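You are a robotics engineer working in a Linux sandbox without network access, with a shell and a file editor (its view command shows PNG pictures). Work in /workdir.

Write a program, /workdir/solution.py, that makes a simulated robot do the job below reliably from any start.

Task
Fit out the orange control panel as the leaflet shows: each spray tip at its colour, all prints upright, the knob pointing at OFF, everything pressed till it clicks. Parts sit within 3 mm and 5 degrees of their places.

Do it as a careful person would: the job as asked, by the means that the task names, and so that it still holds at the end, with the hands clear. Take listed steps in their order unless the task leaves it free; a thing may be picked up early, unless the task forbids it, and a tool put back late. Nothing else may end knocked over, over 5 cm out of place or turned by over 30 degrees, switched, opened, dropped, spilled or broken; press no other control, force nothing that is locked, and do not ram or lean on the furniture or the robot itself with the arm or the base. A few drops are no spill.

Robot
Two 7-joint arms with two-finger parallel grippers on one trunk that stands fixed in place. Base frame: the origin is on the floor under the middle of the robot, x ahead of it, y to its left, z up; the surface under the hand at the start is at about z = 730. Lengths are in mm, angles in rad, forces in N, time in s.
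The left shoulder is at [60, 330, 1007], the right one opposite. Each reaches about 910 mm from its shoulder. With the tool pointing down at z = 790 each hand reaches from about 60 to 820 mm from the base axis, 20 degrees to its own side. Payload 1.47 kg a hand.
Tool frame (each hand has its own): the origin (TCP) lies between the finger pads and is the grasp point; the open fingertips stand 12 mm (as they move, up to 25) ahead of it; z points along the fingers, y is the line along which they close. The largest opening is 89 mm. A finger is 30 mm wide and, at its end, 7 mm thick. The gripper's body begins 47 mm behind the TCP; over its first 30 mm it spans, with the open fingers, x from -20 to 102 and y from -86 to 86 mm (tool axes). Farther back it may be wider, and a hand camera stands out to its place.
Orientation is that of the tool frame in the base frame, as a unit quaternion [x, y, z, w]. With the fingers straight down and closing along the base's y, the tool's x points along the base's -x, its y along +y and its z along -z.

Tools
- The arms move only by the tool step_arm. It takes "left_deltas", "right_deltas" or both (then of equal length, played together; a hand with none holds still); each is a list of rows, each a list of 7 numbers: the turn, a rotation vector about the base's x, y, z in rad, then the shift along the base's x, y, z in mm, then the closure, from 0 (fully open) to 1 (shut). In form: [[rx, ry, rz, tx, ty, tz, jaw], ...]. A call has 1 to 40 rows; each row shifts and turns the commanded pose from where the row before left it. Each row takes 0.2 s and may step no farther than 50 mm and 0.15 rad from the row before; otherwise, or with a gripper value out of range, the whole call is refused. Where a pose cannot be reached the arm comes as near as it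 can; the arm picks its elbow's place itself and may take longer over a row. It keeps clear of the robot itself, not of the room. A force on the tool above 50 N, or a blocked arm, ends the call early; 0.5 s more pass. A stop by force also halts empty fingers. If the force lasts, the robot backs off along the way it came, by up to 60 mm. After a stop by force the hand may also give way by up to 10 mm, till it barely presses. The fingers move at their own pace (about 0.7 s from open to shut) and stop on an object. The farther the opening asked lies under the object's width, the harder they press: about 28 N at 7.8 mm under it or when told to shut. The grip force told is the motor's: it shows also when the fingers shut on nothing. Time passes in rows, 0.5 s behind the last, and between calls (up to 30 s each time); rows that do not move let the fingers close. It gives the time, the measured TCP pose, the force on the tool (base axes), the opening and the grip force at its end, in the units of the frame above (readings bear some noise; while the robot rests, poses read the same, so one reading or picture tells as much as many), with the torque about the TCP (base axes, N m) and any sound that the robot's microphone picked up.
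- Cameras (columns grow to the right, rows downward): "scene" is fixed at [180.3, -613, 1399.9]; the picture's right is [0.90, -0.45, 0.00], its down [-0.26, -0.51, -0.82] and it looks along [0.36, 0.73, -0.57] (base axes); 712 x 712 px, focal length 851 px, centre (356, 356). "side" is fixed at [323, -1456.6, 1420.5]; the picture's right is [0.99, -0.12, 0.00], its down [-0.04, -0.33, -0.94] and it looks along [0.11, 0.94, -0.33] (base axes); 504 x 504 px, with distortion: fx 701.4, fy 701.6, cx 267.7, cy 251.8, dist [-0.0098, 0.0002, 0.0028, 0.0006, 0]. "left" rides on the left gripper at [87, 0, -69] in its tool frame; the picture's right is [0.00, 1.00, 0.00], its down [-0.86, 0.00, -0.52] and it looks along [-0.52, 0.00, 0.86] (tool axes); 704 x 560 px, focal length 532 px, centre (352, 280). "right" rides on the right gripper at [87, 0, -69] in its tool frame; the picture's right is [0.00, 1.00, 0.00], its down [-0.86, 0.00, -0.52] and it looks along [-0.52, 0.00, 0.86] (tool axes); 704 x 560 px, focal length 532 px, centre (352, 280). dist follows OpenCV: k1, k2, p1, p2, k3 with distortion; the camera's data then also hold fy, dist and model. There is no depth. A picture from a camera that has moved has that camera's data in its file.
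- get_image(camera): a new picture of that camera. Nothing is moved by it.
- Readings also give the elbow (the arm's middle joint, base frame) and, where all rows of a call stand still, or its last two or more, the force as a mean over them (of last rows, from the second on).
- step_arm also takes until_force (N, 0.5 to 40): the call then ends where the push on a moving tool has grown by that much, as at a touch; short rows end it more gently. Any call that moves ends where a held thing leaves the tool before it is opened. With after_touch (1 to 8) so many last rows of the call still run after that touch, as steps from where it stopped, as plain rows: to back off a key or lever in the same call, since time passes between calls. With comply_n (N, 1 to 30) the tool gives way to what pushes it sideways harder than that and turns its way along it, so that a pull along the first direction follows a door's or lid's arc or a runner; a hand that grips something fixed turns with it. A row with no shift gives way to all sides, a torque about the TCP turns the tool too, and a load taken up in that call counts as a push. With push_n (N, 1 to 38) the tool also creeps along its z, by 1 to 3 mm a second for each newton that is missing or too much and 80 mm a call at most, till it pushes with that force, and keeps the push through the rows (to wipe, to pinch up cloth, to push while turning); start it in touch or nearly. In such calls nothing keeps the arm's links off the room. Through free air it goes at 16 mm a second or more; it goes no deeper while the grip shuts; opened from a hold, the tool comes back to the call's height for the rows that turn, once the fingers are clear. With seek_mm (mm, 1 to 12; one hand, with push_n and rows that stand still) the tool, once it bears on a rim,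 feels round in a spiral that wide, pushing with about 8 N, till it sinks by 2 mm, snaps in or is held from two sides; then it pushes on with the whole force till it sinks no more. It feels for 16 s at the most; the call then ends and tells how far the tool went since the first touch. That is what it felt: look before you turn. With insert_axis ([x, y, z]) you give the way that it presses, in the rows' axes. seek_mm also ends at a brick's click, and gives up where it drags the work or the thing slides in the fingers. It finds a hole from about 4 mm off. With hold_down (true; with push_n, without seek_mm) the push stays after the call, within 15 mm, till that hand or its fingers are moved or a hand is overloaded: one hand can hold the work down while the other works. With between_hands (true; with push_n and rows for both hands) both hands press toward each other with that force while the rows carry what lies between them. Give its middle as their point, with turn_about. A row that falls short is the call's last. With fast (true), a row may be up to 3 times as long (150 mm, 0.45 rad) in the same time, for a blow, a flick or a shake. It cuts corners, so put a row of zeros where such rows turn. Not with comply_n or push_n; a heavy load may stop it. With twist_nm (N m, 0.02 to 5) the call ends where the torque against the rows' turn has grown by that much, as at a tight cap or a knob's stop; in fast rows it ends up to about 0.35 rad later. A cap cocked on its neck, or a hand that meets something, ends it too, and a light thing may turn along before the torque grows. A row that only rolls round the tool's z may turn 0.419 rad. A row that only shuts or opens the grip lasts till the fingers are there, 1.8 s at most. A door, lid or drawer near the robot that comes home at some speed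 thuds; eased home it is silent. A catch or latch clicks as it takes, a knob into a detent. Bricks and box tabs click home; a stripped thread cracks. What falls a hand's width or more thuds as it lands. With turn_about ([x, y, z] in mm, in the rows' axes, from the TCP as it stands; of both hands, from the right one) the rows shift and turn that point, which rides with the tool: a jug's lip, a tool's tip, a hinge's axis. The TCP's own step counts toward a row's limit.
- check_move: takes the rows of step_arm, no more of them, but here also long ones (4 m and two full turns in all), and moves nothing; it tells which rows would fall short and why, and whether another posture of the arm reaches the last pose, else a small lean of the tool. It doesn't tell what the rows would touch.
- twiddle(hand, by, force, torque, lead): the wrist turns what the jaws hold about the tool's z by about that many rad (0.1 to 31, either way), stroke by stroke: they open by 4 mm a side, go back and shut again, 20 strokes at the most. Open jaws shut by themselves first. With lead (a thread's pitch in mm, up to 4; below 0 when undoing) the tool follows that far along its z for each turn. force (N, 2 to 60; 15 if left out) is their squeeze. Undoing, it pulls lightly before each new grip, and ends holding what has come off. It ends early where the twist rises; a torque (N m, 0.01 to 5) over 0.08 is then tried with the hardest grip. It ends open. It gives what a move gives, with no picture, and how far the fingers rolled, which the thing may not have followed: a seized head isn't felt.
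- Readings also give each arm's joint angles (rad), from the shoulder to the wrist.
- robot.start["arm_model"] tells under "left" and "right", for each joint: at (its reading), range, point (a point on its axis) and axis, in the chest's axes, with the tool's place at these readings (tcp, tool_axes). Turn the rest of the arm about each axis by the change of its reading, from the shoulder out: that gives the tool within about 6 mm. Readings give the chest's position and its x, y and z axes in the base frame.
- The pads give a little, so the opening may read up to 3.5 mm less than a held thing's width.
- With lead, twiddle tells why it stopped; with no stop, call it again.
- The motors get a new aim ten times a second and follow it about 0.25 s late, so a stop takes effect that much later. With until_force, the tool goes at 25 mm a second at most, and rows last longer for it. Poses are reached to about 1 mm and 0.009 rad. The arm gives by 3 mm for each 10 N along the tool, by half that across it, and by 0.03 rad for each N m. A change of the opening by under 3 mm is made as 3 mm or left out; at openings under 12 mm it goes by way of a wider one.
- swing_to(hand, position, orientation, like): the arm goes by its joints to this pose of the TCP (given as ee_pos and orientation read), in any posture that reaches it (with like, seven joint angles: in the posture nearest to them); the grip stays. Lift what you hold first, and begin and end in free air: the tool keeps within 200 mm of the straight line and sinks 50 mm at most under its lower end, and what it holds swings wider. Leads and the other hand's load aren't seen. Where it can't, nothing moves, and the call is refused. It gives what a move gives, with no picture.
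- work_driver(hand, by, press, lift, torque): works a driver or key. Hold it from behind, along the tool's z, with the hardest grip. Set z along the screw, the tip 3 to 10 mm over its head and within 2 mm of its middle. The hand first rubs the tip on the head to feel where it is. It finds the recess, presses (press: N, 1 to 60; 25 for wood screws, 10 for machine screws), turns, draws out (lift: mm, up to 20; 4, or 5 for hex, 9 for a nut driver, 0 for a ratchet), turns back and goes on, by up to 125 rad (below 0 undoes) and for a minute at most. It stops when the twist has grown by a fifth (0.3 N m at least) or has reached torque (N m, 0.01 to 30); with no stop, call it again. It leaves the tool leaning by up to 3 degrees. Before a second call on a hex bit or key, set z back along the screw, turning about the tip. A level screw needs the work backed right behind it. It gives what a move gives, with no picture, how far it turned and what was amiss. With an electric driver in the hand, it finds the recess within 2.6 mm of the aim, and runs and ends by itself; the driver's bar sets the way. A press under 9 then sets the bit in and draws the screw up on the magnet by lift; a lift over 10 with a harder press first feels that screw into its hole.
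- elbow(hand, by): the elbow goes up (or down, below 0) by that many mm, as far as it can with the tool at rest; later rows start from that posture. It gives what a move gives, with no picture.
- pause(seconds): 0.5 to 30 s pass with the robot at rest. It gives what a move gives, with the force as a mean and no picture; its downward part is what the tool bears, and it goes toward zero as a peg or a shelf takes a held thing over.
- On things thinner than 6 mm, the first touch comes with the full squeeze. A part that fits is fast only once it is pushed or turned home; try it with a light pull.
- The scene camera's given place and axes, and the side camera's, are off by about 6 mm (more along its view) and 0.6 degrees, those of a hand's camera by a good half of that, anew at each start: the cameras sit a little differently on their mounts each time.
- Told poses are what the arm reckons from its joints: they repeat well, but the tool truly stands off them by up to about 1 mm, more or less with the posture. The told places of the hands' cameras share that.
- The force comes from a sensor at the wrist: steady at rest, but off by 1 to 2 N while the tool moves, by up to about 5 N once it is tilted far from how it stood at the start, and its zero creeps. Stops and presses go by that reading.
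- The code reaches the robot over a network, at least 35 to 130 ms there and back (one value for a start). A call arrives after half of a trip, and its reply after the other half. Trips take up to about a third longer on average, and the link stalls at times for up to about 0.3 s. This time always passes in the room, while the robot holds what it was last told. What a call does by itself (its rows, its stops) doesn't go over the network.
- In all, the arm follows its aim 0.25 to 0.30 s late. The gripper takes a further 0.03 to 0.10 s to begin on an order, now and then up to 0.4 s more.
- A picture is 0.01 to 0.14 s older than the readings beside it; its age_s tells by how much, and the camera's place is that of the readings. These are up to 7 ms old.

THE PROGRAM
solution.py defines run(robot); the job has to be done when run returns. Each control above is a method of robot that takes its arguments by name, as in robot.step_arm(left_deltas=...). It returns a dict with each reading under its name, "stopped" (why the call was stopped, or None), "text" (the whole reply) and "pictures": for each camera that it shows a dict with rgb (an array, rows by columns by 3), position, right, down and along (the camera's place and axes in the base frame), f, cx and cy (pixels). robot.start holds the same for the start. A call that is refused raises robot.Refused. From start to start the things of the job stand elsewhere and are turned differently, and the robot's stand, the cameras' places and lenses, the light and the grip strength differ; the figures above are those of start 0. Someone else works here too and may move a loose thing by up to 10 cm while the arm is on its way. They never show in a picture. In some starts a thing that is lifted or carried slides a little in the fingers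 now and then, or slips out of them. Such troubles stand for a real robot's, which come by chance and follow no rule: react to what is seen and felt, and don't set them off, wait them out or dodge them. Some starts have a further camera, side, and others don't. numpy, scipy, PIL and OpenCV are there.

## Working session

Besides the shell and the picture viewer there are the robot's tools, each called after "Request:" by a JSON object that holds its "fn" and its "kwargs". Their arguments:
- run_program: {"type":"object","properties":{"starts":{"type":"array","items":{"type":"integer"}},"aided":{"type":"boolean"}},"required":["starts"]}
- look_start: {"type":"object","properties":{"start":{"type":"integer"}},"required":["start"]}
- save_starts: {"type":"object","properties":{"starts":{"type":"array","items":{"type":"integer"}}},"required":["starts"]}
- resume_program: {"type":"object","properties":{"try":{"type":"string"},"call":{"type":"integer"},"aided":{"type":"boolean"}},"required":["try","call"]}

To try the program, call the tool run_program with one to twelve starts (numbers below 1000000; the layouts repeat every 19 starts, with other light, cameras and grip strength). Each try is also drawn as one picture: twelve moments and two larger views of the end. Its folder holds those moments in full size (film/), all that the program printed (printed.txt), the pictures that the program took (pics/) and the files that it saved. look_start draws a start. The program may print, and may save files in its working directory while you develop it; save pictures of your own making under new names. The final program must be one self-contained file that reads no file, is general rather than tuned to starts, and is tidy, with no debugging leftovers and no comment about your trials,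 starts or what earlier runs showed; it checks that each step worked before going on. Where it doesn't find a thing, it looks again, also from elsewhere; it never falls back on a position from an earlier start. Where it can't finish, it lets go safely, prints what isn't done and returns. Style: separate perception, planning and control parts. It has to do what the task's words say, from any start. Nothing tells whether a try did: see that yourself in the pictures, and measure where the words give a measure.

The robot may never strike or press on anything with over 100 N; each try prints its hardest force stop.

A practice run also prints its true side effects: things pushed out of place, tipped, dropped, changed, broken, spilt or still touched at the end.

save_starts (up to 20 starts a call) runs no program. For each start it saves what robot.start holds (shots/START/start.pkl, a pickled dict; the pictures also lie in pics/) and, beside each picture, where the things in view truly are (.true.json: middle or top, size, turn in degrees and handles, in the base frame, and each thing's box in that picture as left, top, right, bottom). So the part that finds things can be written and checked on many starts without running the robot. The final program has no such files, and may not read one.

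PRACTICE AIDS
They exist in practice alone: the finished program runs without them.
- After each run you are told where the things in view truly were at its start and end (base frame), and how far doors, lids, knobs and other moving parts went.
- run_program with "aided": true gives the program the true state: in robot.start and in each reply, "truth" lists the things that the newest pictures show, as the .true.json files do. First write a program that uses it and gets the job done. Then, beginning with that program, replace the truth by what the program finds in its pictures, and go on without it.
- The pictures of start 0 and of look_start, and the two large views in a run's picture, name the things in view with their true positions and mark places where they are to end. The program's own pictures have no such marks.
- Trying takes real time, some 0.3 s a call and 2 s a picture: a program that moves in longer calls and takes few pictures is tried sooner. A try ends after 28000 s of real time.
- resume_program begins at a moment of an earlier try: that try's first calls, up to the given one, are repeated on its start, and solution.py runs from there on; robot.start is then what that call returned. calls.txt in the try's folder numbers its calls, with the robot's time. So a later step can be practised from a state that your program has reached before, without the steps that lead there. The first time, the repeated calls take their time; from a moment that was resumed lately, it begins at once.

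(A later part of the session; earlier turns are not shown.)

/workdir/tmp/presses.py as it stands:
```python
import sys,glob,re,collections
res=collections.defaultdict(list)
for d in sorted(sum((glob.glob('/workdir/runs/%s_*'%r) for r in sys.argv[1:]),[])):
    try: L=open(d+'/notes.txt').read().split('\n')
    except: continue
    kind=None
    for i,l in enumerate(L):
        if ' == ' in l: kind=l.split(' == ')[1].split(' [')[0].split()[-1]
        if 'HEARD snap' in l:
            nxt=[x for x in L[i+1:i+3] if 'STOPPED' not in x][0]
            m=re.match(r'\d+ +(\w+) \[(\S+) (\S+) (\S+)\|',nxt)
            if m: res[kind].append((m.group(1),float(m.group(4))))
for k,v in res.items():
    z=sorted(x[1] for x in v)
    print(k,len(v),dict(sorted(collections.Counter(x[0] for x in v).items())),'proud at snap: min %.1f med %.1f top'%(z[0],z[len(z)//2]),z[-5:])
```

Request:
{"fn": "run_program", "kwargs": {"starts": [68,69,70,71,72,73,74,75,76,77,78,79]}}

```text
start 68: the program ran to its end; ended at 2354 s after 1368 calls; force stops 0; side effects: none; picture: runs/035_start68/film.png
truly, at the start (base frame, mm): control panel middle [626.0, 132.0, 753.0], turned -93.0 degrees; grommet middle [457.0, 296.0, 737.0], turned 156.0 degrees; red spray tip middle [629.0, -85.0, 750.0], turned -90.0 degrees; grommet middle [742.0, 120.0, 737.0], turned -168.0 degrees; yellow spray tip middle [436.0, -145.0, 741.0], turned 24.0 degrees; grommet middle [386.0, 132.0, 737.0], turned 72.0 degrees; green spray tip middle [744.0, -127.0, 741.0], turned 133.0 degrees; grommet middle [346.0, 185.0, 737.0], turned -124.0 degrees; white spray tip middle [467.0, -10.0, 741.0], turned -172.0 degrees; grommet middle [671.0, 333.0, 737.0], turned -125.0 degrees; black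 spray tip middle [582.0, -54.0, 741.0], turned -23.0 degrees; pressure gauge middle [446.0, 58.0, 743.0], turned -66.0 degrees; hour meter middle [373.0, -3.0, 742.0], turned -86.0 degrees; blue indicator middle [550.0, 322.0, 741.0], turned 171.0 degrees; rocker unit middle [745.0, 42.0, 744.0], turned -112.0 degrees; soap knob middle [459.0, 143.0, 739.0], turned 99.0 degrees
truly, at the end (base frame, mm): control panel middle [618.0, 123.0, 753.0], turned -95.0 degrees; grommet middle [653.0, 67.0, 765.0], turned -117.0 degrees; red spray tip middle [668.0, 222.0, 772.0], turned -141.0 degrees; grommet middle [649.0, 15.0, 765.0], turned 33.0 degrees; yellow spray tip middle [663.0, 171.0, 772.0], turned -95.0 degrees; grommet middle [668.0, 222.0, 765.0], turned -118.0 degrees; green spray tip middle [658.0, 119.0, 772.0], turned 165.0 degrees; grommet middle [663.0, 171.0, 765.0], turned -65.0 degrees; white spray tip middle [653.0, 67.0, 772.0], turned -69.0 degrees; grommet middle [658.0, 119.0, 765.0], turned 79.0 degrees; black spray tip middle [649.0, 15.0, 772.0], turned -69.0 degrees; pressure gauge middle [594.0, 227.0, 762.0], turned -95.0 degrees; hour meter middle [588.0, 162.0, 761.0], turned -95.0 degrees; blue indicator middle [583.0, 110.0, 766.0], turned -110.0 degrees; rocker unit middle [579.0, 68.0, 763.0], turned -95.0 degrees; soap knob middle [574.0, 16.0, 774.0], turned -96.0 degrees
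Setback: the grommet isn't where it was.
Setback: the grommet didn't go in.
Setback: the black tip slipped out of the fingers.
The panel is fitted out.

start 69: the program ran to its end; ended at 1589 s after 976 calls; force stops 0; side effects: none; picture: runs/035_start69/film.png
truly, at the start (base frame, mm): control panel middle [636.0, 190.0, 753.0], turned -89.0 degrees; grommet middle [706.0, 491.0, 737.0], turned 127.0 degrees; red spray tip middle [679.0, -35.0, 750.0], turned -90.0 degrees; grommet middle [468.0, 152.0, 737.0], turned -115.0 degrees; yellow spray tip middle [556.0, 2.0, 741.0], turned 74.0 degrees; grommet middle [694.0, 408.0, 737.0], turned -82.0 degrees; green spray tip middle [764.0, -37.0, 742.0], turned -4.0 degrees; grommet middle [784.0, 265.0, 737.0], turned -112.0 degrees; white spray tip middle [591.0, -35.0, 750.0], turned -90.0 degrees; grommet middle [527.0, 283.0, 737.0], turned 17.0 degrees; black spray tip middle [607.0, -90.0, 741.0], turned -48.0 degrees; pressure gauge middle [445.0, -46.0, 743.0], turned 38.0 degrees; hour meter middle [440.0, 64.0, 742.0], turned 131.0 degrees; blue indicator middle [746.0, 363.0, 741.0], turned -45.0 degrees; rocker unit middle [631.0, 439.0, 744.0], turned 76.0 degrees; soap knob middle [510.0, 85.0, 739.0], turned -160.0 degrees
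truly, at the end (base frame, mm): control panel middle [635.0, 196.0, 753.0], turned -88.0 degrees; grommet middle [679.0, 93.0, 765.0], turned -81.0 degrees; red spray tip middle [672.0, 301.0, 772.0], turned -117.0 degrees; grommet middle [672.0, 301.0, 765.0], turned -52.0 degrees; yellow spray tip middle [674.0, 249.0, 772.0], turned 171.0 degrees; grommet middle [675.0, 197.0, 765.0], turned -5.0 degrees; green spray tip middle [675.0, 197.0, 772.0], turned 95.0 degrees; grommet middle [677.0, 145.0, 765.0], turned 159.0 degrees; white spray tip middle [677.0, 145.0, 772.0], turned -105.0 degrees; grommet middle [674.0, 249.0, 765.0], turned 37.0 degrees; black spray tip middle [679.0, 93.0, 772.0], turned -103.0 degrees; pressure gauge middle [598.0, 296.0, 762.0], turned -88.0 degrees; hour meter middle [600.0, 230.0, 761.0], turned -88.0 degrees; blue indicator middle [602.0, 178.0, 766.0], turned 46.0 degrees; rocker unit middle [603.0, 136.0, 763.0], turned -88.0 degrees; soap knob middle [605.0, 85.0, 774.0], turned -89.0 degrees
The panel is fitted out.

start 70: the program ran to its end; ended at 952 s after 580 calls; force stops 0; side effects: none; picture: runs/035_start70/film.png
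truly, at the start (base frame, mm): control panel middle [612.0, 185.0, 753.0], turned -88.0 degrees; grommet middle [307.0, 304.0, 737.0], turned -43.0 degrees; red spray tip middle [636.0, -73.0, 741.0], turned -67.0 degrees; grommet middle [586.0, 389.0, 737.0], turned 50.0 degrees; yellow spray tip middle [333.0, 55.0, 741.0], turned 60.0 degrees; grommet middle [744.0, 130.0, 737.0], turned 132.0 degrees; green spray tip middle [745.0, -106.0, 741.0], turned 0.0 degrees; grommet middle [725.0, 234.0, 737.0], turned -117.0 degrees; white spray tip middle [478.0, -120.0, 741.0], turned -127.0 degrees; grommet middle [488.0, 332.0, 737.0], turned -168.0 degrees; black spray tip middle [566.0, -94.0, 741.0], turned -58.0 degrees; pressure gauge middle [367.0, 130.0, 743.0], turned 26.0 degrees; hour meter middle [494.0, 18.0, 742.0], turned 12.0 degrees; blue indicator middle [435.0, 92.0, 741.0], turned -55.0 degrees; rocker unit middle [741.0, 75.0, 744.0], turned -175.0 degrees; soap knob middle [495.0, 179.0, 739.0], turned 6.0 degrees
truly, at the end (base frame, mm): control panel middle [615.0, 185.0, 753.0], turned -89.0 degrees; grommet middle [253.0, 271.0, 737.0], turned -44.0 degrees; red spray tip middle [636.0, -73.0, 741.0], turned -67.0 degrees; grommet middle [652.0, 290.0, 765.0], turned -36.0 degrees; yellow spray tip middle [333.0, 55.0, 741.0], turned 60.0 degrees; grommet middle [656.0, 134.0, 765.0], turned 19.0 degrees; green spray tip middle [745.0, -106.0, 741.0], turned 0.0 degrees; grommet middle [655.0, 186.0, 765.0], turned 66.0 degrees; white spray tip middle [478.0, -120.0, 741.0], turned -127.0 degrees; grommet middle [653.0, 238.0, 765.0], turned -179.0 degrees; black spray tip middle [566.0, -94.0, 741.0], turned -58.0 degrees; pressure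 gauge middle [367.0, 130.0, 743.0], turned 26.0 degrees; hour meter middle [494.0, 18.0, 742.0], turned 12.0 degrees; blue indicator middle [435.0, 92.0, 741.0], turned -55.0 degrees; rocker unit middle [741.0, 75.0, 744.0], turned -175.0 degrees; soap knob middle [495.0, 179.0, 739.0], turned 6.0 degrees
Setback: the fingers missed the grommet.
Setback: the left arm can't swing there.
Setback: the left arm can't swing there.
Setback: the left arm can't swing there.
Setback: the left arm can't swing there.
Setback: the left arm can't swing there.
Setback: the left arm can't swing there.
Setback: the left arm can't swing there.
Setback: the left arm can't swing there.
Not done: the grommet at (104, 40) on the panel; the meter at (-36, -34) on the panel; the gauge at (-102, -34) on the panel; the rocker at (58, -34) on the panel; the indicator at (16, -34) on the panel; the knob at (110, -34) on the panel; the red tip at (-104, 40) on the panel; the yellow tip at (-52, 40) on the panel; the green tip at (0, 40) on the panel; the white tip at (52, 40) on the panel; the black tip at (104, 40) on the panel.

start 71: the program ran to its end; ended at 1683 s after 989 calls; force stops 0; side effects: none; picture: runs/035_start71/film.png
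truly, at the start (base frame, mm): control panel middle [628.0, 115.0, 753.0], turned -89.0 degrees; grommet middle [542.0, 341.0, 737.0], turned 3.0 degrees; red spray tip middle [692.0, -122.0, 741.0], turned -31.0 degrees; grommet middle [699.0, 428.0, 737.0], turned -142.0 degrees; yellow spray tip middle [497.0, -85.0, 750.0], turned -90.0 degrees; grommet middle [565.0, 398.0, 737.0], turned -168.0 degrees; green spray tip middle [742.0, -34.0, 741.0], turned 147.0 degrees; grommet middle [425.0, 316.0, 737.0], turned 21.0 degrees; white spray tip middle [466.0, -156.0, 741.0], turned 176.0 degrees; grommet middle [658.0, 319.0, 737.0], turned -180.0 degrees; black spray tip middle [585.0, -85.0, 750.0], turned -90.0 degrees; pressure gauge middle [439.0, 110.0, 743.0], turned -153.0 degrees; hour meter middle [308.0, -17.0, 742.0], turned -122.0 degrees; blue indicator middle [407.0, 229.0, 741.0], turned 90.0 degrees; rocker unit middle [737.0, 133.0, 744.0], turned 119.0 degrees; soap knob middle [488.0, -5.0, 739.0], turned -27.0 degrees
truly, at the end (base frame, mm): control panel middle [629.0, 112.0, 753.0], turned -90.0 degrees; grommet middle [669.0, 164.0, 765.0], turned -74.0 degrees; red spray tip middle [669.0, 216.0, 772.0], turned 167.0 degrees; grommet middle [668.0, 8.0, 765.0], turned 23.0 degrees; yellow spray tip middle [669.0, 164.0, 772.0], turned -104.0 degrees; grommet middle [668.0, 60.0, 765.0], turned -36.0 degrees; green spray tip middle [669.0, 112.0, 772.0], turned -170.0 degrees; grommet middle [669.0, 112.0, 765.0], turned 22.0 degrees; white spray tip middle [668.0, 60.0, 772.0], turned 168.0 degrees; grommet middle [669.0, 216.0, 765.0], turned -76.0 degrees; black spray tip middle [668.0, 8.0, 772.0], turned 106.0 degrees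; pressure gauge middle [595.0, 214.0, 762.0], turned -90.0 degrees; hour meter middle [595.0, 148.0, 761.0], turned -90.0 degrees; blue indicator middle [595.0, 96.0, 766.0], turned -136.0 degrees; rocker unit middle [594.0, 54.0, 763.0], turned -91.0 degrees; soap knob middle [594.0, 2.0, 774.0], turned -89.0 degrees
The panel is fitted out.

start 72: the program ran to its end; ended at 2038 s after 1135 calls; force stops 0; side effects: none; picture: runs/035_start72/film.png
truly, at the start (base frame, mm): control panel middle [652.0, 144.0, 753.0], turned -88.0 degrees; grommet middle [458.0, -26.0, 737.0], turned -104.0 degrees; red spray tip middle [654.0, -120.0, 741.0], turned 27.0 degrees; grommet middle [397.0, 398.0, 737.0], turned -7.0 degrees; yellow spray tip middle [497.0, -204.0, 741.0], turned -68.0 degrees; grommet middle [485.0, 258.0, 737.0], turned 98.0 degrees; green spray tip middle [722.0, -39.0, 741.0], turned -120.0 degrees; grommet middle [648.0, 338.0, 737.0], turned -70.0 degrees; white spray tip middle [541.0, -85.0, 750.0], turned -90.0 degrees; grommet middle [407.0, 303.0, 737.0], turned 128.0 degrees; black spray tip middle [593.0, -54.0, 741.0], turned 173.0 degrees; pressure gauge middle [447.0, 123.0, 743.0], turned 166.0 degrees; hour meter middle [408.0, 46.0, 742.0], turned 153.0 degrees; blue indicator middle [586.0, 419.0, 741.0], turned -136.0 degrees; rocker unit middle [519.0, 320.0, 744.0], turned -133.0 degrees; soap knob middle [510.0, 26.0, 739.0], turned -90.0 degrees
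truly, at the end (base frame, mm): control panel middle [647.0, 143.0, 753.0], turned -88.0 degrees; grommet middle [684.0, 248.0, 765.0], turned 95.0 degrees; red spray tip middle [684.0, 248.0, 772.0], turned 141.0 degrees; grommet middle [690.0, 41.0, 765.0], turned -78.0 degrees; yellow spray tip middle [686.0, 196.0, 772.0], turned -179.0 degrees; grommet middle [686.0, 196.0, 765.0], turned 70.0 degrees; green spray tip middle [687.0, 144.0, 772.0], turned -166.0 degrees; grommet middle [689.0, 92.0, 765.0], turned 9.0 degrees; white spray tip middle [689.0, 92.0, 772.0], turned 1.0 degrees; grommet middle [687.0, 144.0, 765.0], turned 27.0 degrees; black spray tip middle [690.0, 41.0, 772.0], turned -159.0 degrees; pressure gauge middle [610.0, 244.0, 762.0], turned -89.0 degrees; hour meter middle [612.0, 178.0, 761.0], turned -88.0 degrees; blue indicator middle [614.0, 126.0, 766.0], turned 66.0 degrees; rocker unit middle [615.0, 84.0, 763.0], turned -88.0 degrees; soap knob middle [617.0, 32.0, 774.0], turned -88.0 degrees
The panel is fitted out.

start 73: the program ran to its end; ended at 1348 s after 906 calls; force stops 0; side effects: none; picture: runs/035_start73/film.png
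truly, at the start (base frame, mm): control panel middle [668.0, 108.0, 753.0], turned -82.0 degrees; grommet middle [522.0, 391.0, 737.0], turned 63.0 degrees; red spray tip middle [629.0, -85.0, 750.0], turned -90.0 degrees; grommet middle [490.0, 119.0, 737.0], turned -122.0 degrees; yellow spray tip middle [497.0, -85.0, 750.0], turned -90.0 degrees; grommet middle [654.0, 355.0, 737.0], turned -127.0 degrees; green spray tip middle [673.0, -85.0, 750.0], turned -90.0 degrees; grommet middle [539.0, 311.0, 737.0], turned 142.0 degrees; white spray tip middle [541.0, -85.0, 750.0], turned -90.0 degrees; grommet middle [716.0, 305.0, 737.0], turned 144.0 degrees; black spray tip middle [585.0, -85.0, 750.0], turned -90.0 degrees; pressure gauge middle [410.0, 125.0, 743.0], turned 51.0 degrees; hour meter middle [715.0, -142.0, 742.0], turned 123.0 degrees; blue indicator middle [595.0, 343.0, 741.0], turned 50.0 degrees; rocker unit middle [344.0, 20.0, 744.0], turned -6.0 degrees; soap knob middle [474.0, 332.0, 739.0], turned -137.0 degrees
truly, at the end (base frame, mm): control panel middle [664.0, 115.0, 753.0], turned -82.0 degrees; grommet middle [719.0, 18.0, 765.0], turned -92.0 degrees; red spray tip middle [688.0, 223.0, 772.0], turned 24.0 degrees; grommet middle [688.0, 223.0, 765.0], turned 85.0 degrees; yellow spray tip middle [696.0, 172.0, 772.0], turned -65.0 degrees; grommet middle [711.0, 69.0, 765.0], turned 16.0 degrees; green spray tip middle [703.0, 120.0, 772.0], turned 10.0 degrees; grommet middle [696.0, 172.0, 765.0], turned 16.0 degrees; white spray tip middle [711.0, 69.0, 772.0], turned -82.0 degrees; grommet middle [703.0, 120.0, 765.0], turned -13.0 degrees; black spray tip middle [718.0, 18.0, 772.0], turned -114.0 degrees; pressure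 gauge middle [615.0, 210.0, 762.0], turned -81.0 degrees; hour meter middle [625.0, 145.0, 761.0], turned -82.0 degrees; blue indicator middle [632.0, 94.0, 766.0], turned 53.0 degrees; rocker unit middle [639.0, 52.0, 763.0], turned -81.0 degrees; soap knob middle [646.0, 1.0, 774.0], turned -82.0 degrees
The panel is fitted out.

start 74: the program ran to its end; ended at 2076 s after 1171 calls; force stops 0; side effects: none; picture: runs/035_start74/film.png
truly, at the start (base frame, mm): control panel middle [624.0, 155.0, 753.0], turned -91.0 degrees; grommet middle [672.0, 478.0, 737.0], turned -24.0 degrees; red spray tip middle [630.0, -77.0, 741.0], turned -97.0 degrees; grommet middle [294.0, 309.0, 737.0], turned -94.0 degrees; yellow spray tip middle [351.0, 14.0, 741.0], turned 96.0 degrees; grommet middle [612.0, 376.0, 737.0], turned -30.0 degrees; green spray tip middle [691.0, -99.0, 741.0], turned -51.0 degrees; grommet middle [676.0, 423.0, 737.0], turned -137.0 degrees; white spray tip middle [541.0, -35.0, 750.0], turned -90.0 degrees; grommet middle [711.0, 368.0, 737.0], turned -120.0 degrees; black spray tip middle [585.0, -35.0, 750.0], turned -90.0 degrees; pressure gauge middle [418.0, 73.0, 743.0], turned 35.0 degrees; hour meter middle [369.0, 206.0, 742.0], turned -62.0 degrees; blue indicator middle [494.0, 359.0, 741.0], turned -169.0 degrees; rocker unit middle [418.0, 284.0, 744.0], turned 148.0 degrees; soap knob middle [496.0, 75.0, 739.0], turned 25.0 degrees
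truly, at the end (base frame, mm): control panel middle [626.0, 158.0, 753.0], turned -90.0 degrees; grommet middle [666.0, 106.0, 765.0], turned 98.0 degrees; red spray tip middle [666.0, 262.0, 772.0], turned 156.0 degrees; grommet middle [665.0, 54.0, 765.0], turned -52.0 degrees; yellow spray tip middle [666.0, 210.0, 772.0], turned -164.0 degrees; grommet middle [666.0, 210.0, 765.0], turned -123.0 degrees; green spray tip middle [666.0, 158.0, 772.0], turned -179.0 degrees; grommet middle [666.0, 158.0, 765.0], turned -130.0 degrees; white spray tip middle [665.0, 106.0, 772.0], turned -93.0 degrees; grommet middle [666.0, 262.0, 765.0], turned 150.0 degrees; black spray tip middle [665.0, 54.0, 772.0], turned -73.0 degrees; pressure gauge middle [592.0, 260.0, 762.0], turned -91.0 degrees; hour meter middle [592.0, 194.0, 761.0], turned -90.0 degrees; blue indicator middle [592.0, 142.0, 766.0], turned -101.0 degrees; rocker unit middle [592.0, 100.0, 763.0], turned -89.0 degrees; soap knob middle [591.0, 48.0, 774.0], turned -89.0 degrees
Setback: the fingers missed the grommet.
Setback: the white tip slipped out of the fingers.
The panel is fitted out.

start 75: the program ran to its end; ended at 2282 s after 1310 calls; force stops 0; side effects: none; picture: runs/035_start75/film.png
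truly, at the start (base frame, mm): control panel middle [649.0, 122.0, 753.0], turned -75.0 degrees; grommet middle [442.0, 78.0, 737.0], turned 166.0 degrees; red spray tip middle [646.0, -126.0, 741.0], turned -111.0 degrees; grommet middle [618.0, 381.0, 737.0], turned -48.0 degrees; yellow spray tip middle [323.0, -106.0, 741.0], turned -29.0 degrees; grommet middle [411.0, 168.0, 737.0], turned 35.0 degrees; green spray tip middle [750.0, -131.0, 741.0], turned 163.0 degrees; grommet middle [522.0, 327.0, 737.0], turned 96.0 degrees; white spray tip middle [541.0, -85.0, 750.0], turned -90.0 degrees; grommet middle [408.0, 283.0, 737.0], turned -71.0 degrees; black spray tip middle [591.0, -117.0, 741.0], turned 173.0 degrees; pressure gauge middle [283.0, 211.0, 743.0], turned -102.0 degrees; hour meter middle [522.0, -141.0, 742.0], turned 118.0 degrees; blue indicator middle [370.0, 105.0, 741.0], turned -111.0 degrees; rocker unit middle [426.0, -23.0, 744.0], turned 34.0 degrees; soap knob middle [490.0, 131.0, 739.0], turned -114.0 degrees
truly, at the end (base frame, mm): control panel middle [653.0, 126.0, 753.0], turned -72.0 degrees; grommet middle [659.0, 237.0, 765.0], turned 129.0 degrees; red spray tip middle [659.0, 237.0, 772.0], turned -152.0 degrees; grommet middle [724.0, 40.0, 765.0], turned 153.0 degrees; yellow spray tip middle [675.0, 188.0, 772.0], turned -161.0 degrees; grommet middle [675.0, 188.0, 765.0], turned -125.0 degrees; green spray tip middle [691.0, 139.0, 772.0], turned -150.0 degrees; grommet middle [691.0, 139.0, 765.0], turned -18.0 degrees; white spray tip middle [707.0, 89.0, 772.0], turned -71.0 degrees; grommet middle [707.0, 89.0, 765.0], turned 84.0 degrees; black spray tip middle [723.0, 40.0, 772.0], turned -107.0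 degrees; pressure gauge middle [589.0, 213.0, 762.0], turned -70.0 degrees; hour meter middle [610.0, 150.0, 761.0], turned -72.0 degrees; blue indicator middle [626.0, 100.0, 766.0], turned 62.0 degrees; rocker unit middle [639.0, 60.0, 763.0], turned -72.0 degrees; soap knob middle [655.0, 11.0, 774.0], turned -72.0 degrees
Setback: the meter slipped out of the fingers.
Setback: the gauge isn't where it was.
The panel is fitted out.

start 76: the program ran to its end; ended at 1655 s after 1006 calls; force stops 0; side effects: none; picture: runs/035_start76/film.png
truly, at the start (base frame, mm): control panel middle [620.0, 115.0, 753.0], turned -90.0 degrees; grommet middle [398.0, -17.0, 737.0], turned 142.0 degrees; red spray tip middle [629.0, -85.0, 750.0], turned -90.0 degrees; grommet middle [402.0, 286.0, 737.0], turned -139.0 degrees; yellow spray tip middle [430.0, -126.0, 741.0], turned 36.0 degrees; grommet middle [723.0, 89.0, 737.0], turned -174.0 degrees; green spray tip middle [726.0, -155.0, 741.0], turned -180.0 degrees; grommet middle [402.0, 150.0, 737.0], turned 76.0 degrees; white spray tip middle [528.0, -122.0, 741.0], turned -113.0 degrees; grommet middle [330.0, 312.0, 737.0], turned 113.0 degrees; black spray tip middle [567.0, -153.0, 741.0], turned 63.0 degrees; pressure gauge middle [474.0, 122.0, 743.0], turned 89.0 degrees; hour meter middle [472.0, 13.0, 742.0], turned 162.0 degrees; blue indicator middle [538.0, 411.0, 741.0], turned 89.0 degrees; rocker unit middle [493.0, 299.0, 744.0], turned 122.0 degrees; soap knob middle [486.0, 201.0, 739.0], turned -45.0 degrees
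truly, at the end (base frame, mm): control panel middle [618.0, 112.0, 753.0], turned -90.0 degrees; grommet middle [659.0, 216.0, 765.0], turned 37.0 degrees; red spray tip middle [659.0, 216.0, 772.0], turned -151.0 degrees; grommet middle [658.0, 112.0, 765.0], turned 98.0 degrees; yellow spray tip middle [658.0, 164.0, 772.0], turned -90.0 degrees; grommet middle [657.0, 8.0, 765.0], turned 83.0 degrees; green spray tip middle [658.0, 112.0, 772.0], turned 169.0 degrees; grommet middle [658.0, 164.0, 765.0], turned -134.0 degrees; white spray tip middle [658.0, 60.0, 772.0], turned 146.0 degrees; grommet middle [658.0, 60.0, 765.0], turned -156.0 degrees; black spray tip middle [657.0, 8.0, 772.0], turned 72.0 degrees; pressure gauge middle [585.0, 214.0, 762.0], turned -91.0 degrees; hour meter middle [584.0, 148.0, 761.0], turned -90.0 degrees; blue indicator middle [584.0, 96.0, 766.0], turned 75.0 degrees; rocker unit middle [583.0, 54.0, 763.0], turned -90.0 degrees; soap knob middle [583.0, 2.0, 774.0], turned -90.0 degrees
The panel is fitted out.

start 77: the program ran to its end; ended at 1671 s after 1020 calls; force stops 0; side effects: none; picture: runs/035_start77/film.png
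truly, at the start (base frame, mm): control panel middle [601.0, 176.0, 753.0], turned -97.0 degrees; grommet middle [631.0, 401.0, 737.0], turned -16.0 degrees; red spray tip middle [629.0, -35.0, 750.0], turned -90.0 degrees; grommet middle [802.0, 393.0, 737.0], turned 55.0 degrees; yellow spray tip middle [315.0, 46.0, 741.0], turned -83.0 degrees; grommet middle [457.0, 457.0, 737.0], turned -33.0 degrees; green spray tip middle [673.0, -35.0, 750.0], turned -90.0 degrees; grommet middle [422.0, 402.0, 737.0], turned -82.0 degrees; white spray tip middle [408.0, -35.0, 741.0], turned -135.0 degrees; grommet middle [694.0, 443.0, 737.0], turned -144.0 degrees; black spray tip middle [521.0, 1.0, 741.0], turned 173.0 degrees; pressure gauge middle [450.0, 151.0, 743.0], turned 135.0 degrees; hour meter middle [443.0, 320.0, 742.0], turned 140.0 degrees; blue indicator middle [627.0, 447.0, 741.0], turned 179.0 degrees; rocker unit middle [577.0, 408.0, 744.0], turned -52.0 degrees; soap knob middle [405.0, 241.0, 739.0], turned -117.0 degrees
truly, at the end (base frame, mm): control panel middle [605.0, 171.0, 753.0], turned -96.0 degrees; grommet middle [650.0, 218.0, 765.0], turned -179.0 degrees; red spray tip middle [656.0, 270.0, 772.0], turned -111.0 degrees; grommet middle [635.0, 63.0, 765.0], turned -42.0 degrees; yellow spray tip middle [650.0, 218.0, 772.0], turned 175.0 degrees; grommet middle [640.0, 115.0, 765.0], turned 65.0 degrees; green spray tip middle [645.0, 167.0, 772.0], turned -9.0 degrees; grommet middle [656.0, 270.0, 765.0], turned 18.0 degrees; white spray tip middle [640.0, 115.0, 772.0], turned -111.0 degrees; grommet middle [645.0, 167.0, 765.0], turned -42.0 degrees; black spray tip middle [635.0, 63.0, 772.0], turned -92.0 degrees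; pressure gauge middle [582.0, 276.0, 762.0], turned -95.0 degrees; hour meter middle [575.0, 210.0, 761.0], turned -96.0 degrees; blue indicator middle [570.0, 158.0, 766.0], turned 56.0 degrees; rocker unit middle [566.0, 116.0, 763.0], turned -96.0 degrees; soap knob middle [561.0, 65.0, 774.0], turned -96.0 degrees
The panel is fitted out.

start 78: the program ran to its end; ended at 1665 s after 997 calls; force stops 2, the hardest at 50 N; side effects: none; picture: runs/035_start78/film.png
truly, at the start (base frame, mm): control panel middle [682.0, 100.0, 753.0], turned 84.0 degrees; grommet middle [704.0, 376.0, 737.0], turned -121.0 degrees; red spray tip middle [741.0, -131.0, 741.0], turned -146.0 degrees; grommet middle [328.0, 234.0, 737.0], turned 133.0 degrees; yellow spray tip middle [486.0, -27.0, 741.0], turned -179.0 degrees; grommet middle [792.0, 430.0, 737.0], turned 32.0 degrees; green spray tip middle [814.0, -125.0, 741.0], turned 29.0 degrees; grommet middle [523.0, 367.0, 737.0], turned 118.0 degrees; white spray tip middle [591.0, -85.0, 750.0], turned -90.0 degrees; grommet middle [588.0, 312.0, 737.0], turned 14.0 degrees; black spray tip middle [635.0, -85.0, 750.0], turned -90.0 degrees; pressure gauge middle [540.0, 118.0, 743.0], turned -103.0 degrees; hour meter middle [423.0, -47.0, 742.0], turned 8.0 degrees; blue indicator middle [547.0, 218.0, 741.0], turned 170.0 degrees; rocker unit middle [449.0, 165.0, 744.0], turned -64.0 degrees; soap knob middle [487.0, 36.0, 739.0], turned 18.0 degrees
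truly, at the end (base frame, mm): control panel middle [683.0, 95.0, 753.0], turned 85.0 degrees; grommet middle [647.0, 150.0, 765.0], turned -175.0 degrees; red spray tip middle [634.0, -6.0, 772.0], turned -76.0 degrees; grommet middle [639.0, 46.0, 765.0], turned -81.0 degrees; yellow spray tip middle [639.0, 46.0, 772.0], turned -81.0 degrees; grommet middle [652.0, 202.0, 765.0], turned -16.0 degrees; green spray tip middle [643.0, 98.0, 772.0], turned 175.0 degrees; grommet middle [643.0, 98.0, 765.0], turned -7.0 degrees; white spray tip middle [647.0, 150.0, 772.0], turned 24.0 degrees; grommet middle [634.0, -6.0, 765.0], turned 52.0 degrees; black spray tip middle [652.0, 202.0, 772.0], turned 113.0 degrees; pressure gauge middle [708.0, -10.0, 762.0], turned 85.0 degrees; hour meter middle [714.0, 56.0, 761.0], turned 85.0 degrees; blue indicator middle [718.0, 108.0, 766.0], turned 5.0 degrees; rocker unit middle [722.0, 150.0, 763.0], turned 85.0 degrees; soap knob middle [726.0, 202.0, 774.0], turned 86.0 degrees
The panel is fitted out.

start 79: the program ran to its end; ended at 1674 s after 1065 calls; force stops 0; side effects: none; picture: runs/035_start79/film.png
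truly, at the start (base frame, mm): control panel middle [615.0, 102.0, 753.0], turned -88.0 degrees; grommet middle [727.0, 200.0, 737.0], turned 136.0 degrees; red spray tip middle [629.0, -85.0, 750.0], turned -90.0 degrees; grommet middle [384.0, -23.0, 737.0], turned 97.0 degrees; yellow spray tip middle [324.0, 59.0, 741.0], turned -132.0 degrees; grommet middle [729.0, 21.0, 737.0], turned -124.0 degrees; green spray tip middle [750.0, -118.0, 741.0], turned 69.0 degrees; grommet middle [533.0, 409.0, 737.0], turned 50.0 degrees; white spray tip middle [541.0, -85.0, 750.0], turned -90.0 degrees; grommet middle [495.0, 80.0, 737.0], turned -60.0 degrees; black spray tip middle [487.0, -124.0, 741.0], turned 111.0 degrees; pressure gauge middle [469.0, 17.0, 743.0], turned 7.0 degrees; hour meter middle [483.0, 249.0, 742.0], turned -27.0 degrees; blue indicator middle [384.0, 316.0, 741.0], turned -136.0 degrees; rocker unit middle [595.0, 305.0, 744.0], turned -87.0 degrees; soap knob middle [480.0, 183.0, 739.0], turned 97.0 degrees
truly, at the end (base frame, mm): control panel middle [618.0, 107.0, 753.0], turned -90.0 degrees; grommet middle [658.0, 107.0, 765.0], turned -43.0 degrees; red spray tip middle [658.0, 211.0, 772.0], turned -28.0 degrees; grommet middle [658.0, 159.0, 765.0], turned 84.0 degrees; yellow spray tip middle [658.0, 159.0, 772.0], turned -164.0 degrees; grommet middle [658.0, 55.0, 765.0], turned 101.0 degrees; green spray tip middle [658.0, 107.0, 772.0], turned -180.0 degrees; grommet middle [659.0, 3.0, 765.0], turned -157.0 degrees; white spray tip middle [658.0, 55.0, 772.0], turned -29.0 degrees; grommet middle [658.0, 211.0, 765.0], turned 164.0 degrees; black spray tip middle [658.0, 3.0, 772.0], turned -89.0 degrees; pressure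 gauge middle [584.0, 209.0, 762.0], turned -87.0 degrees; hour meter middle [584.0, 143.0, 761.0], turned -90.0 degrees; blue indicator middle [584.0, 91.0, 766.0], turned 177.0 degrees; rocker unit middle [584.0, 49.0, 763.0], turned -89.0 degrees; soap knob middle [585.0, -3.0, 774.0], turned -89.0 degrees
Setback: the indicator isn't where it was.
The panel is fitted out.
```

```bash
cd /workdir && for d in runs/035_*; do echo -n "$(grep -c 'HEARD.*snap' $d/notes.txt)/$(grep -c 'HEARD.*pop' $d/notes.txt) "; done; echo; python3 tmp/presses.py 035; grep -A46 -B6 "fingers missed" runs/035_start70/notes.txt | cut -c1-250
```

```text
15/0 15/0 4/0 15/0 15/0 15/0 15/0 15/0 15/0 15/0 15/0 15/0 
grommet 59 {'21': 49, '25': 10} proud at snap: min -1.4 med 0.0 top [0.7, 0.8, 0.8, 0.8, 1.2]
meter 11 {'17': 1, '21': 10} proud at snap: min -0.5 med -0.0 top [0.1, 0.1, 0.1, 0.2, 0.5]
gauge 11 {'21': 11} proud at snap: min -1.6 med -0.8 top [-0.8, -0.8, -0.8, -0.8, -0.7]
rocker 11 {'17': 9, '21': 2} proud at snap: min -0.9 med -0.3 top [-0.3, -0.3, -0.1, 0.2, 0.8]
indicator 11 {'17': 11} proud at snap: min -1.5 med -0.8 top [-0.7, -0.6, -0.5, -0.4, -0.2]
knob 11 {'21': 11} proud at snap: min -1.1 med -0.0 top [0.0, 0.2, 0.2, 0.5, 0.6]
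tip 55 {'17': 54, '21': 1} proud at snap: min -1.5 med -0.5 top [-0.0, -0.0, 0.1, 0.1, 0.2]
307 HEARD snap
307    21 [0.0 0.0 -0.3|-0.4 -0.7 0.2] [-3.5 1.6 20.7]
308 == grommet [306.9 304.6 737.4] up0 [('left', 24, (1.6))]
312 seen 0.69 [0.7 -0.2 -0.1|-0.1 -0.0 0.0]
315 seen 0.55 [-0.3 -0.5 0.0|-0.1 -0.1 0.0]
325 grip 15.10 26 0.00 [-0.3 -0.3 -1.1] [0.1 -0.0 0.4|0.2 0.0 -0.0]
325 SETBACK Setback('the fingers missed the grommet') 
328 refused 3 it found no way there; nothing moved [ 0.35 -0.46  0.04  2.74 -0.35  1.14  2.39] [-0.84 -1.25  0.75  2.79  0.65  1.59  2.55]
330 refused 2 it found no way there; nothing moved [-0.26 -0.86  0.4   2.77  0.16  1.37  2.46] [-0.84 -1.25  0.75  2.79  0.65  1.59  2.55]
332 refused 1 it found no way there; nothing moved [-0.55 -1.06  0.58  2.78  0.4   1.48  2.5 ] [-0.84 -1.25  0.75  2.79  0.65  1.59  2.55]
334 refused 0 it found no way there; nothing moved [-0.68 -1.14  0.66  2.78  0.52  1.53  2.53] [-0.84 -1.25  0.75  2.79  0.65  1.59  2.55]
334 SETBACK Setback("the left arm can't swing there") 
336 refused 3 it found no way there; nothing moved [-0.68 -1.14  0.65  2.78  0.52  1.53  2.53] [-1.19 -1.62  0.75  2.8   0.92  2.02 -2.48]
338 refused 2 it found no way there; nothing moved [-0.87 -1.34  0.67  2.8   0.69  1.73  0.07] [-1.19 -1.62  0.75  2.8   0.92  2.02 -2.48]
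339 refused 1 it found no way there; nothing moved [-0.87 -1.34  0.67  2.8   0.69  1.73  0.07] [-1.03 -1.48  0.71  2.8   0.8   1.87 -1.2 ]
341 refused 0 it found no way there; nothing moved [-0.88 -1.36  0.66  2.82  0.71  1.74 -0.51] [-1.03 -1.48  0.71  2.8   0.8   1.87 -1.2 ]
341 SETBACK Setback("the left arm can't swing there") 
387 slab 0.80 [615.1 184.7 764.0] -88.34
387 rack 0.40 [584.9 -35.9 745.7] 179.55
406 refused 3 it found no way there; nothing moved [ 0.12  0.78 -0.01  1.07  0.13  1.45  0.63] [-0.95 -1.57  0.75  2.83  0.93  1.93 -2.25]
408 refused 2 it found no way there; nothing moved [-0.44 -0.4   0.4   1.95  0.54  1.7  -0.82] [-0.95 -1.57  0.75  2.83  0.93  1.93 -2.25]
410 refused 1 it found no way there; nothing moved [-0.64 -0.96  0.55  2.4   0.71  1.78 -1.5 ] [-0.95 -1.57  0.75  2.83  0.93  1.93 -2.25]
412 refused 0 it found no way there; nothing moved [-0.7  -1.21  0.62  2.62  0.78  1.78 -1.82] [-0.95 -1.57  0.75  2.83  0.93  1.93 -2.25]
412 SETBACK Setback("the left arm can't swing there") 
414 refused 3 it found no way there; nothing moved [-0.7  -1.2   0.62  2.62  0.78  1.78 -1.82] [-0.4  -1.3   0.75  2.8   0.67  1.63  2.57]
416 refused 2 it found no way there; nothing moved [-0.54 -1.24  0.68  2.71  0.72  1.7   0.38] [-0.4  -1.3   0.75  2.8   0.67  1.63  2.57]
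418 refused 1 it found no way there; nothing moved [-0.44 -1.25  0.7   2.76  0.67  1.64  1.5 ] [-0.4  -1.3   0.75  2.8   0.67  1.63  2.57]
420 refused 0 it found no way there; nothing moved [-0.4  -1.26  0.72  2.78  0.66  1.62  2.05] [-0.4  -1.3   0.75  2.8   0.67  1.63  2.57]
420 SETBACK Setback("the left arm can't swing there") 
422 refused 3 it found no way there; nothing moved [-0.4  -1.26  0.72  2.78  0.66  1.62  2.05] [-0.66 -1.55  0.75  2.81  0.91  1.93 -2.36]
424 refused 2 it found no way there; nothing moved [-0.47 -1.36  0.71  2.8   0.76  1.73 -0.11] [-0.66 -1.55  0.75  2.81  0.91  1.93 -2.36]
426 refused 1 it found no way there; nothing moved [-0.49 -1.39  0.7   2.82  0.8   1.76 -1.18] [-0.66 -1.55  0.75  2.81  0.91  1.93 -2.36]
428 refused 0 it found no way there; nothing moved [-0.52 -1.43  0.71  2.82  0.84  1.8  -1.73] [-0.66 -1.55  0.75  2.81  0.91  1.93 -2.36]
428 SETBACK Setback("the left arm can't swing there") 
430 refused 3 it found no way there; nothing moved [-0.52 -1.43  0.71  2.82  0.83  1.8  -1.73] [-0.5  -1.52  0.75  2.81  0.92  1.87 -2.21]
432 refused 2 it found no way there; nothing moved [-0.43 -1.4   0.71  2.83  0.84  1.76 -1.92] [-0.5  -1.52  0.75  2.81  0.92  1.87 -2.21]
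433 refused 1 it found no way there; nothing moved [-0.43 -1.4   0.71  2.83  0.84  1.76 -1.92] [-0.47 -1.46  0.73  2.82  0.88  1.82 -2.06]
434 refused 0 it found no way there; nothing moved [-0.43 -1.4   0.71  2.83  0.84  1.76 -1.92] [-0.45 -1.43  0.72  2.82  0.86  1.79 -1.99]
434 SETBACK Setback("the left arm can't swing there") 
480 slab 0.79 [615.1 185.4 763.9] -88.31
480 rack 0.42 [585.1 -36.0 745.7] 179.51
499 refused 3 it found no way there; nothing moved [ 0.12  0.79 -0.    1.06  0.13  1.46  0.64] [-0.94 -1.57  0.75  2.83  0.93  1.92 -2.25]
501 refused 2 it found no way there; nothing moved [-0.37 -0.38  0.34  1.94  0.52  1.68 -0.8 ] [-0.94 -1.57  0.75  2.83  0.93  1.92 -2.25]
503 refused 1 it found no way there; nothing moved [-0.63 -0.96  0.54  2.39  0.71  1.78 -1.51] [-0.94 -1.57  0.75  2.83  0.93  1.92 -2.25]
505 refused 0 it found no way there; nothing moved [-0.7  -1.21  0.61  2.62  0.79  1.78 -1.82] [-0.94 -1.57  0.75  2.83  0.93  1.92 -2.25]
505 SETBACK Setback("the left arm can't swing there") 
554 slab 0.77 [614.7 185.1 764.1] -88.37
554 rack 0.41 [584.9 -35.6 745.6] 179.59
573 refused 3 it found no way there; nothing moved [ 0.13  0.78 -0.01  1.08  0.13  1.45  0.63] [-0.95 -1.57  0.75  2.83  0.93  1.93 -2.26]
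575 refused 2 it found no way there; nothing moved [-0.44 -0.4   0.39  1.95  0.54  1.69 -0.82] [-0.95 -1.57  0.75  2.83  0.93  1.93 -2.26]
577 refused 1 it found no way there; nothing moved [-0.64 -0.96  0.55  2.4   0.71  1.77 -1.5 ] [-0.95 -1.57  0.75  2.83  0.93  1.93 -2.26]
579 refused 0 it found no way there; nothing moved [-0.7  -1.21  0.62  2.62  0.78  1.78 -1.82] [-0.95 -1.57  0.75  2.83  0.93  1.93 -2.26]
579 SETBACK Setback("the left arm can't swing there") 
```

```bash
cd /workdir && grep -B42 -A8 "didn't go in" runs/035_start68/notes.txt | cut -c1-150; grep -B5 -A5 "fingers missed" runs/035_start74/notes.txt | cut -c1-200;  grep -B4 -A5 "isn't where" runs/035_start7[59]/notes.txt | cut -c18-200
```

```text
295    7 [1.1 -0.7 1.2|-0.0 -0.1 -0.2] [-1.7 1.6 5.5]
296    17 [0.7 -0.5 1.0|-0.3 -0.6 -0.2] [-1.5 0.9 14.1]
297 HEARD snap
297    21 [0.6 -0.4 -0.0|-0.5 -0.8 -0.2] [-2.1 0.7 20.0]
298 == grommet [742.0 120.9 737.2] up0 [('left', 12, (1.4))]
302 seen 0.67 [-0.6 -0.6 0.0|0.0 0.1 -0.0]
305 seen 0.07 [-31.3 5.5 3.2|3.9 -34.7 -1.1]
305 SETBACK Setback("the grommet isn't where it was") 
352 slab 0.79 [620.0 133.5 763.3] -95.70
352 rack 0.48 [581.3 -82.8 745.4] -179.95
381 inspect grommet 0.68 [758.3 164.5 738.5] 3 0.64 [758.3 163.8 737.0] up0
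381 stock [('gauge', 0.78, [445.0, 59.0, 744.0]), ('meter', 0.7, [372.0, -2.0, 743.0]), ('rocker', 0.61, [745.0, 41.0, 743.0]), ('red tip', 0.6, [628.
381 == grommet [758.3 163.8 736.5] up0 [('left', -12, (1.4))]
386 seen 0.67 [-0.1 -0.5 0.2|0.1 -0.1 0.0]
389 seen 0.50 [0.4 0.1 0.3|-0.0 0.1 -0.0]
398 grip 18.70 26 13.50 [0.0 0.9 0.4] [-0.1 0.3 -0.8|-0.3 -0.3 -0.1]
403 in hand 0.59 [-0.7 -0.5 -1.4|-1.0 0.0 -0.1] 18.70
403 panel 0.71 [-0.7 -0.5 1.0|0.1 -0.1 0.1]
406 in hand 0.60 [0.1 -0.0 -0.1|-0.1 0.1 -0.2] 18.70
406 panel 0.67 [-0.1 -0.9 0.3|-0.1 -0.0 -0.0]
409 in hand 0.66 [0.2 0.1 -0.2|-0.3 0.6 0.1] 25.90
409 panel 0.65 [0.2 0.7 -0.3|0.1 -0.0 -0.1]
415 hover [-0.1 0.0 8.8|-0.3 0.1 -0.1]
416 touch [-0.1 -0.1 4.9|-0.3 0.1 -0.1] [0.2 0.6 1.0] True
417 push [0.4 -0.4 4.9|-0.2 0.3 -0.1] [-1.9 1.9 5.5]
418 seek [0.6 -5.2 5.0|-0.6 -0.2 -0.9] [-0.3 0.8 8.1]
421 in hand 0.66 [-0.3 0.0 0.3|0.2 -0.2 -0.1] 25.90
421 panel 0.64 [-1.5 -4.5 0.2|0.0 -0.0 0.1]
424 in hand 0.65 [0.3 -0.0 -0.3|-0.0 0.3 0.0] 25.90
424 panel 0.65 [0.1 -0.1 -0.0|0.0 -0.0 0.0]
431 hover [0.3 0.0 8.3|0.0 0.3 -0.0]
432 touch [0.5 0.0 4.8|0.0 0.3 -0.0] [-0.1 1.2 1.1] True
433 push [0.9 -0.2 4.8|-0.0 0.2 0.1] [-1.3 1.8 5.4]
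434 seek [1.5 -3.8 4.7|0.2 -0.6 -0.5] [-0.2 0.9 8.1]
437 in hand 0.62 [0.1 0.0 -0.3|0.2 -1.1 -0.0] 25.70
437 panel 0.65 [0.6 -3.4 -0.0|0.1 -0.0 -0.3]
440 in hand 0.61 [0.2 0.0 -0.2|0.1 0.0 -0.0] 25.70
440 panel 0.66 [0.1 0.3 0.1|0.0 -0.0 -0.0]
441 hover [-0.2 0.2 8.5|-0.2 -0.1 -0.1]
442 touch [0.3 -0.4 5.1|-0.2 -0.1 -0.1] [0.1 0.7 0.4] True
443 push [0.8 -0.6 5.1|-0.2 -0.3 -0.0] [-1.1 1.6 5.2]
444 seek [0.9 -5.7 5.4|-0.5 -0.1 -0.4] [-0.1 1.2 8.1]
445 SETBACK Setback("the grommet didn't go in") 
449 in hand 0.64 [-0.4 -0.0 0.3|0.2 -0.1 -0.0] 25.70
451 down [-0.3 0.4 0.5|0.1 -0.1 -0.2] True
502 slab 0.79 [616.1 119.7 763.3] -94.07
502 rack 0.42 [583.9 -82.5 745.6] 0.15
535 inspect grommet 0.70 [364.4 115.4 737.3] 5 0.73 [364.3 115.5 737.3] up0
535 stock [('gauge', 0.78, [445.0, 59.0, 744.0]), ('meter', 0.7, [372.0, -2.0, 743.0]), ('rocker', 0.61, [745.0, 41.0, 743.0]), ('red tip', 0.6, [628.
535 == grommet [364.3 115.5 736.8] up0 [('right', 0, (1.3))]
540 seen 0.63 [-0.8 -0.9 0.2|-0.1 -0.3 -0.0]
120    21 [0.3 -0.5 0.7|0.1 -0.9 0.2] [-1.7 0.7 19.5]
121 == grommet [612.4 376.6 737.3] up0 [('left', 0, (1.2))]
125 seen 0.74 [0.2 0.2 0.1|-0.1 0.2 -0.0]
128 seen 0.73 [-0.1 0.5 0.2|-0.1 0.1 -0.0]
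138 grip 15.20 26 0.00 [-0.1 0.5 0.1] [-0.2 0.5 -0.4|0.0 0.0 0.3]
138 SETBACK Setback('the fingers missed the grommet') 
185 slab 0.84 [625.5 156.6 763.5] -90.27
185 rack 0.43 [585.3 -35.7 745.7] -179.86
215 inspect grommet 0.70 [555.1 345.3 738.0] 4 0.68 [555.0 345.6 737.6] up0
215 stock [('gauge', 0.76, [418.0, 73.0, 743.0]), ('white tip', 0.74, [541.0, -35.0, 751.0]), ('grommet', 0.72, [671.0, 480.0, 738.0]), ('grommet', 0.7, [676.0, 426.0, 738.0]), ('meter', 0.67, [368.0,
215 == grommet [555.0 345.6 737.1] up0 [('left', 0, (1.2))]
notes.txt-484 seen 0.69 [0.5 0.7 -0.3|0.0 0.7 -99.7]
notes.txt-485 == gauge [283.1 211.2 745.6] up1 [('left', -12, (1.4))]
notes.txt-489 seen 0.72 [-0.3 -0.3 -0.2|-0.1 0.3 -0.1]
notes.txt-492 seen 0.08 [-10.5 4.2 8.5|13.0 31.6 -1.8]
notes.txt:492 SETBACK Setback("the gauge isn't where it was") 
notes.txt-542 slab 0.79 [653.9 123.4 763.6] -71.78
notes.txt-542 rack 0.44 [585.4 -85.5 745.8] -179.86
notes.txt-575 inspect gauge 0.79 [332.2 250.8 743.5] 5 0.82 [332.0 250.5 743.3] up0
notes.txt-575 stock [('white tip', 0.71, [541.0, -85.0, 751.0]), ('knob', 0.6, [491.0, 131.0, 739.0]), ('indicator', 0.59, [369.0, 105.0, 741.0]), ('rocker', 0.59, [426.0, -24.0, 744.
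notes.txt-575 == gauge [332.0 250.5 745.3] up0 [('left', 12, (1.3))]

notes.txt-522    17 [0.8 -0.1 -0.5|-0.3 -0.2 0.1] [-3.6 2.0 15.4]
notes.txt-523 == indicator [384.4 314.6 741.2] up90 [('left', 90, (1.3)), ('left', -35, (2.0)), ('left', 0, (1.2))]
notes.txt-527 seen 0.73 [-1.1 0.8 0.0|0.1 -0.1 -0.0]
notes.txt-530 seen 0.06 [29.7 2.3 1.4|-14.1 -6.3 137.9]
notes.txt:530 SETBACK Setback("the indicator isn't where it was") 
notes.txt-577 slab 0.71 [614.9 107.3 763.9] -89.87
notes.txt-577 rack 0.44 [582.3 -84.6 745.6] 0.09
notes.txt-605 inspect indicator 0.59 [409.7 364.1 741.7] 3 0.60 [409.3 364.0 741.4] up75
notes.txt-605 stock [('white tip', 0.74, [541.0, -85.0, 751.0]), ('red tip', 0.66, [629.0, -85.0, 751.0]), ('knob', 0.51, [480.0, 183.0, 740.0]), ('green tip', 0.46, [750.0, -119.0, 7
notes.txt-605 == indicator [408.9 362.7 741.0] up75 [('left', 90, (1.3)), ('left', -35, (2.0)), ('left', 0, (1.2))]
```

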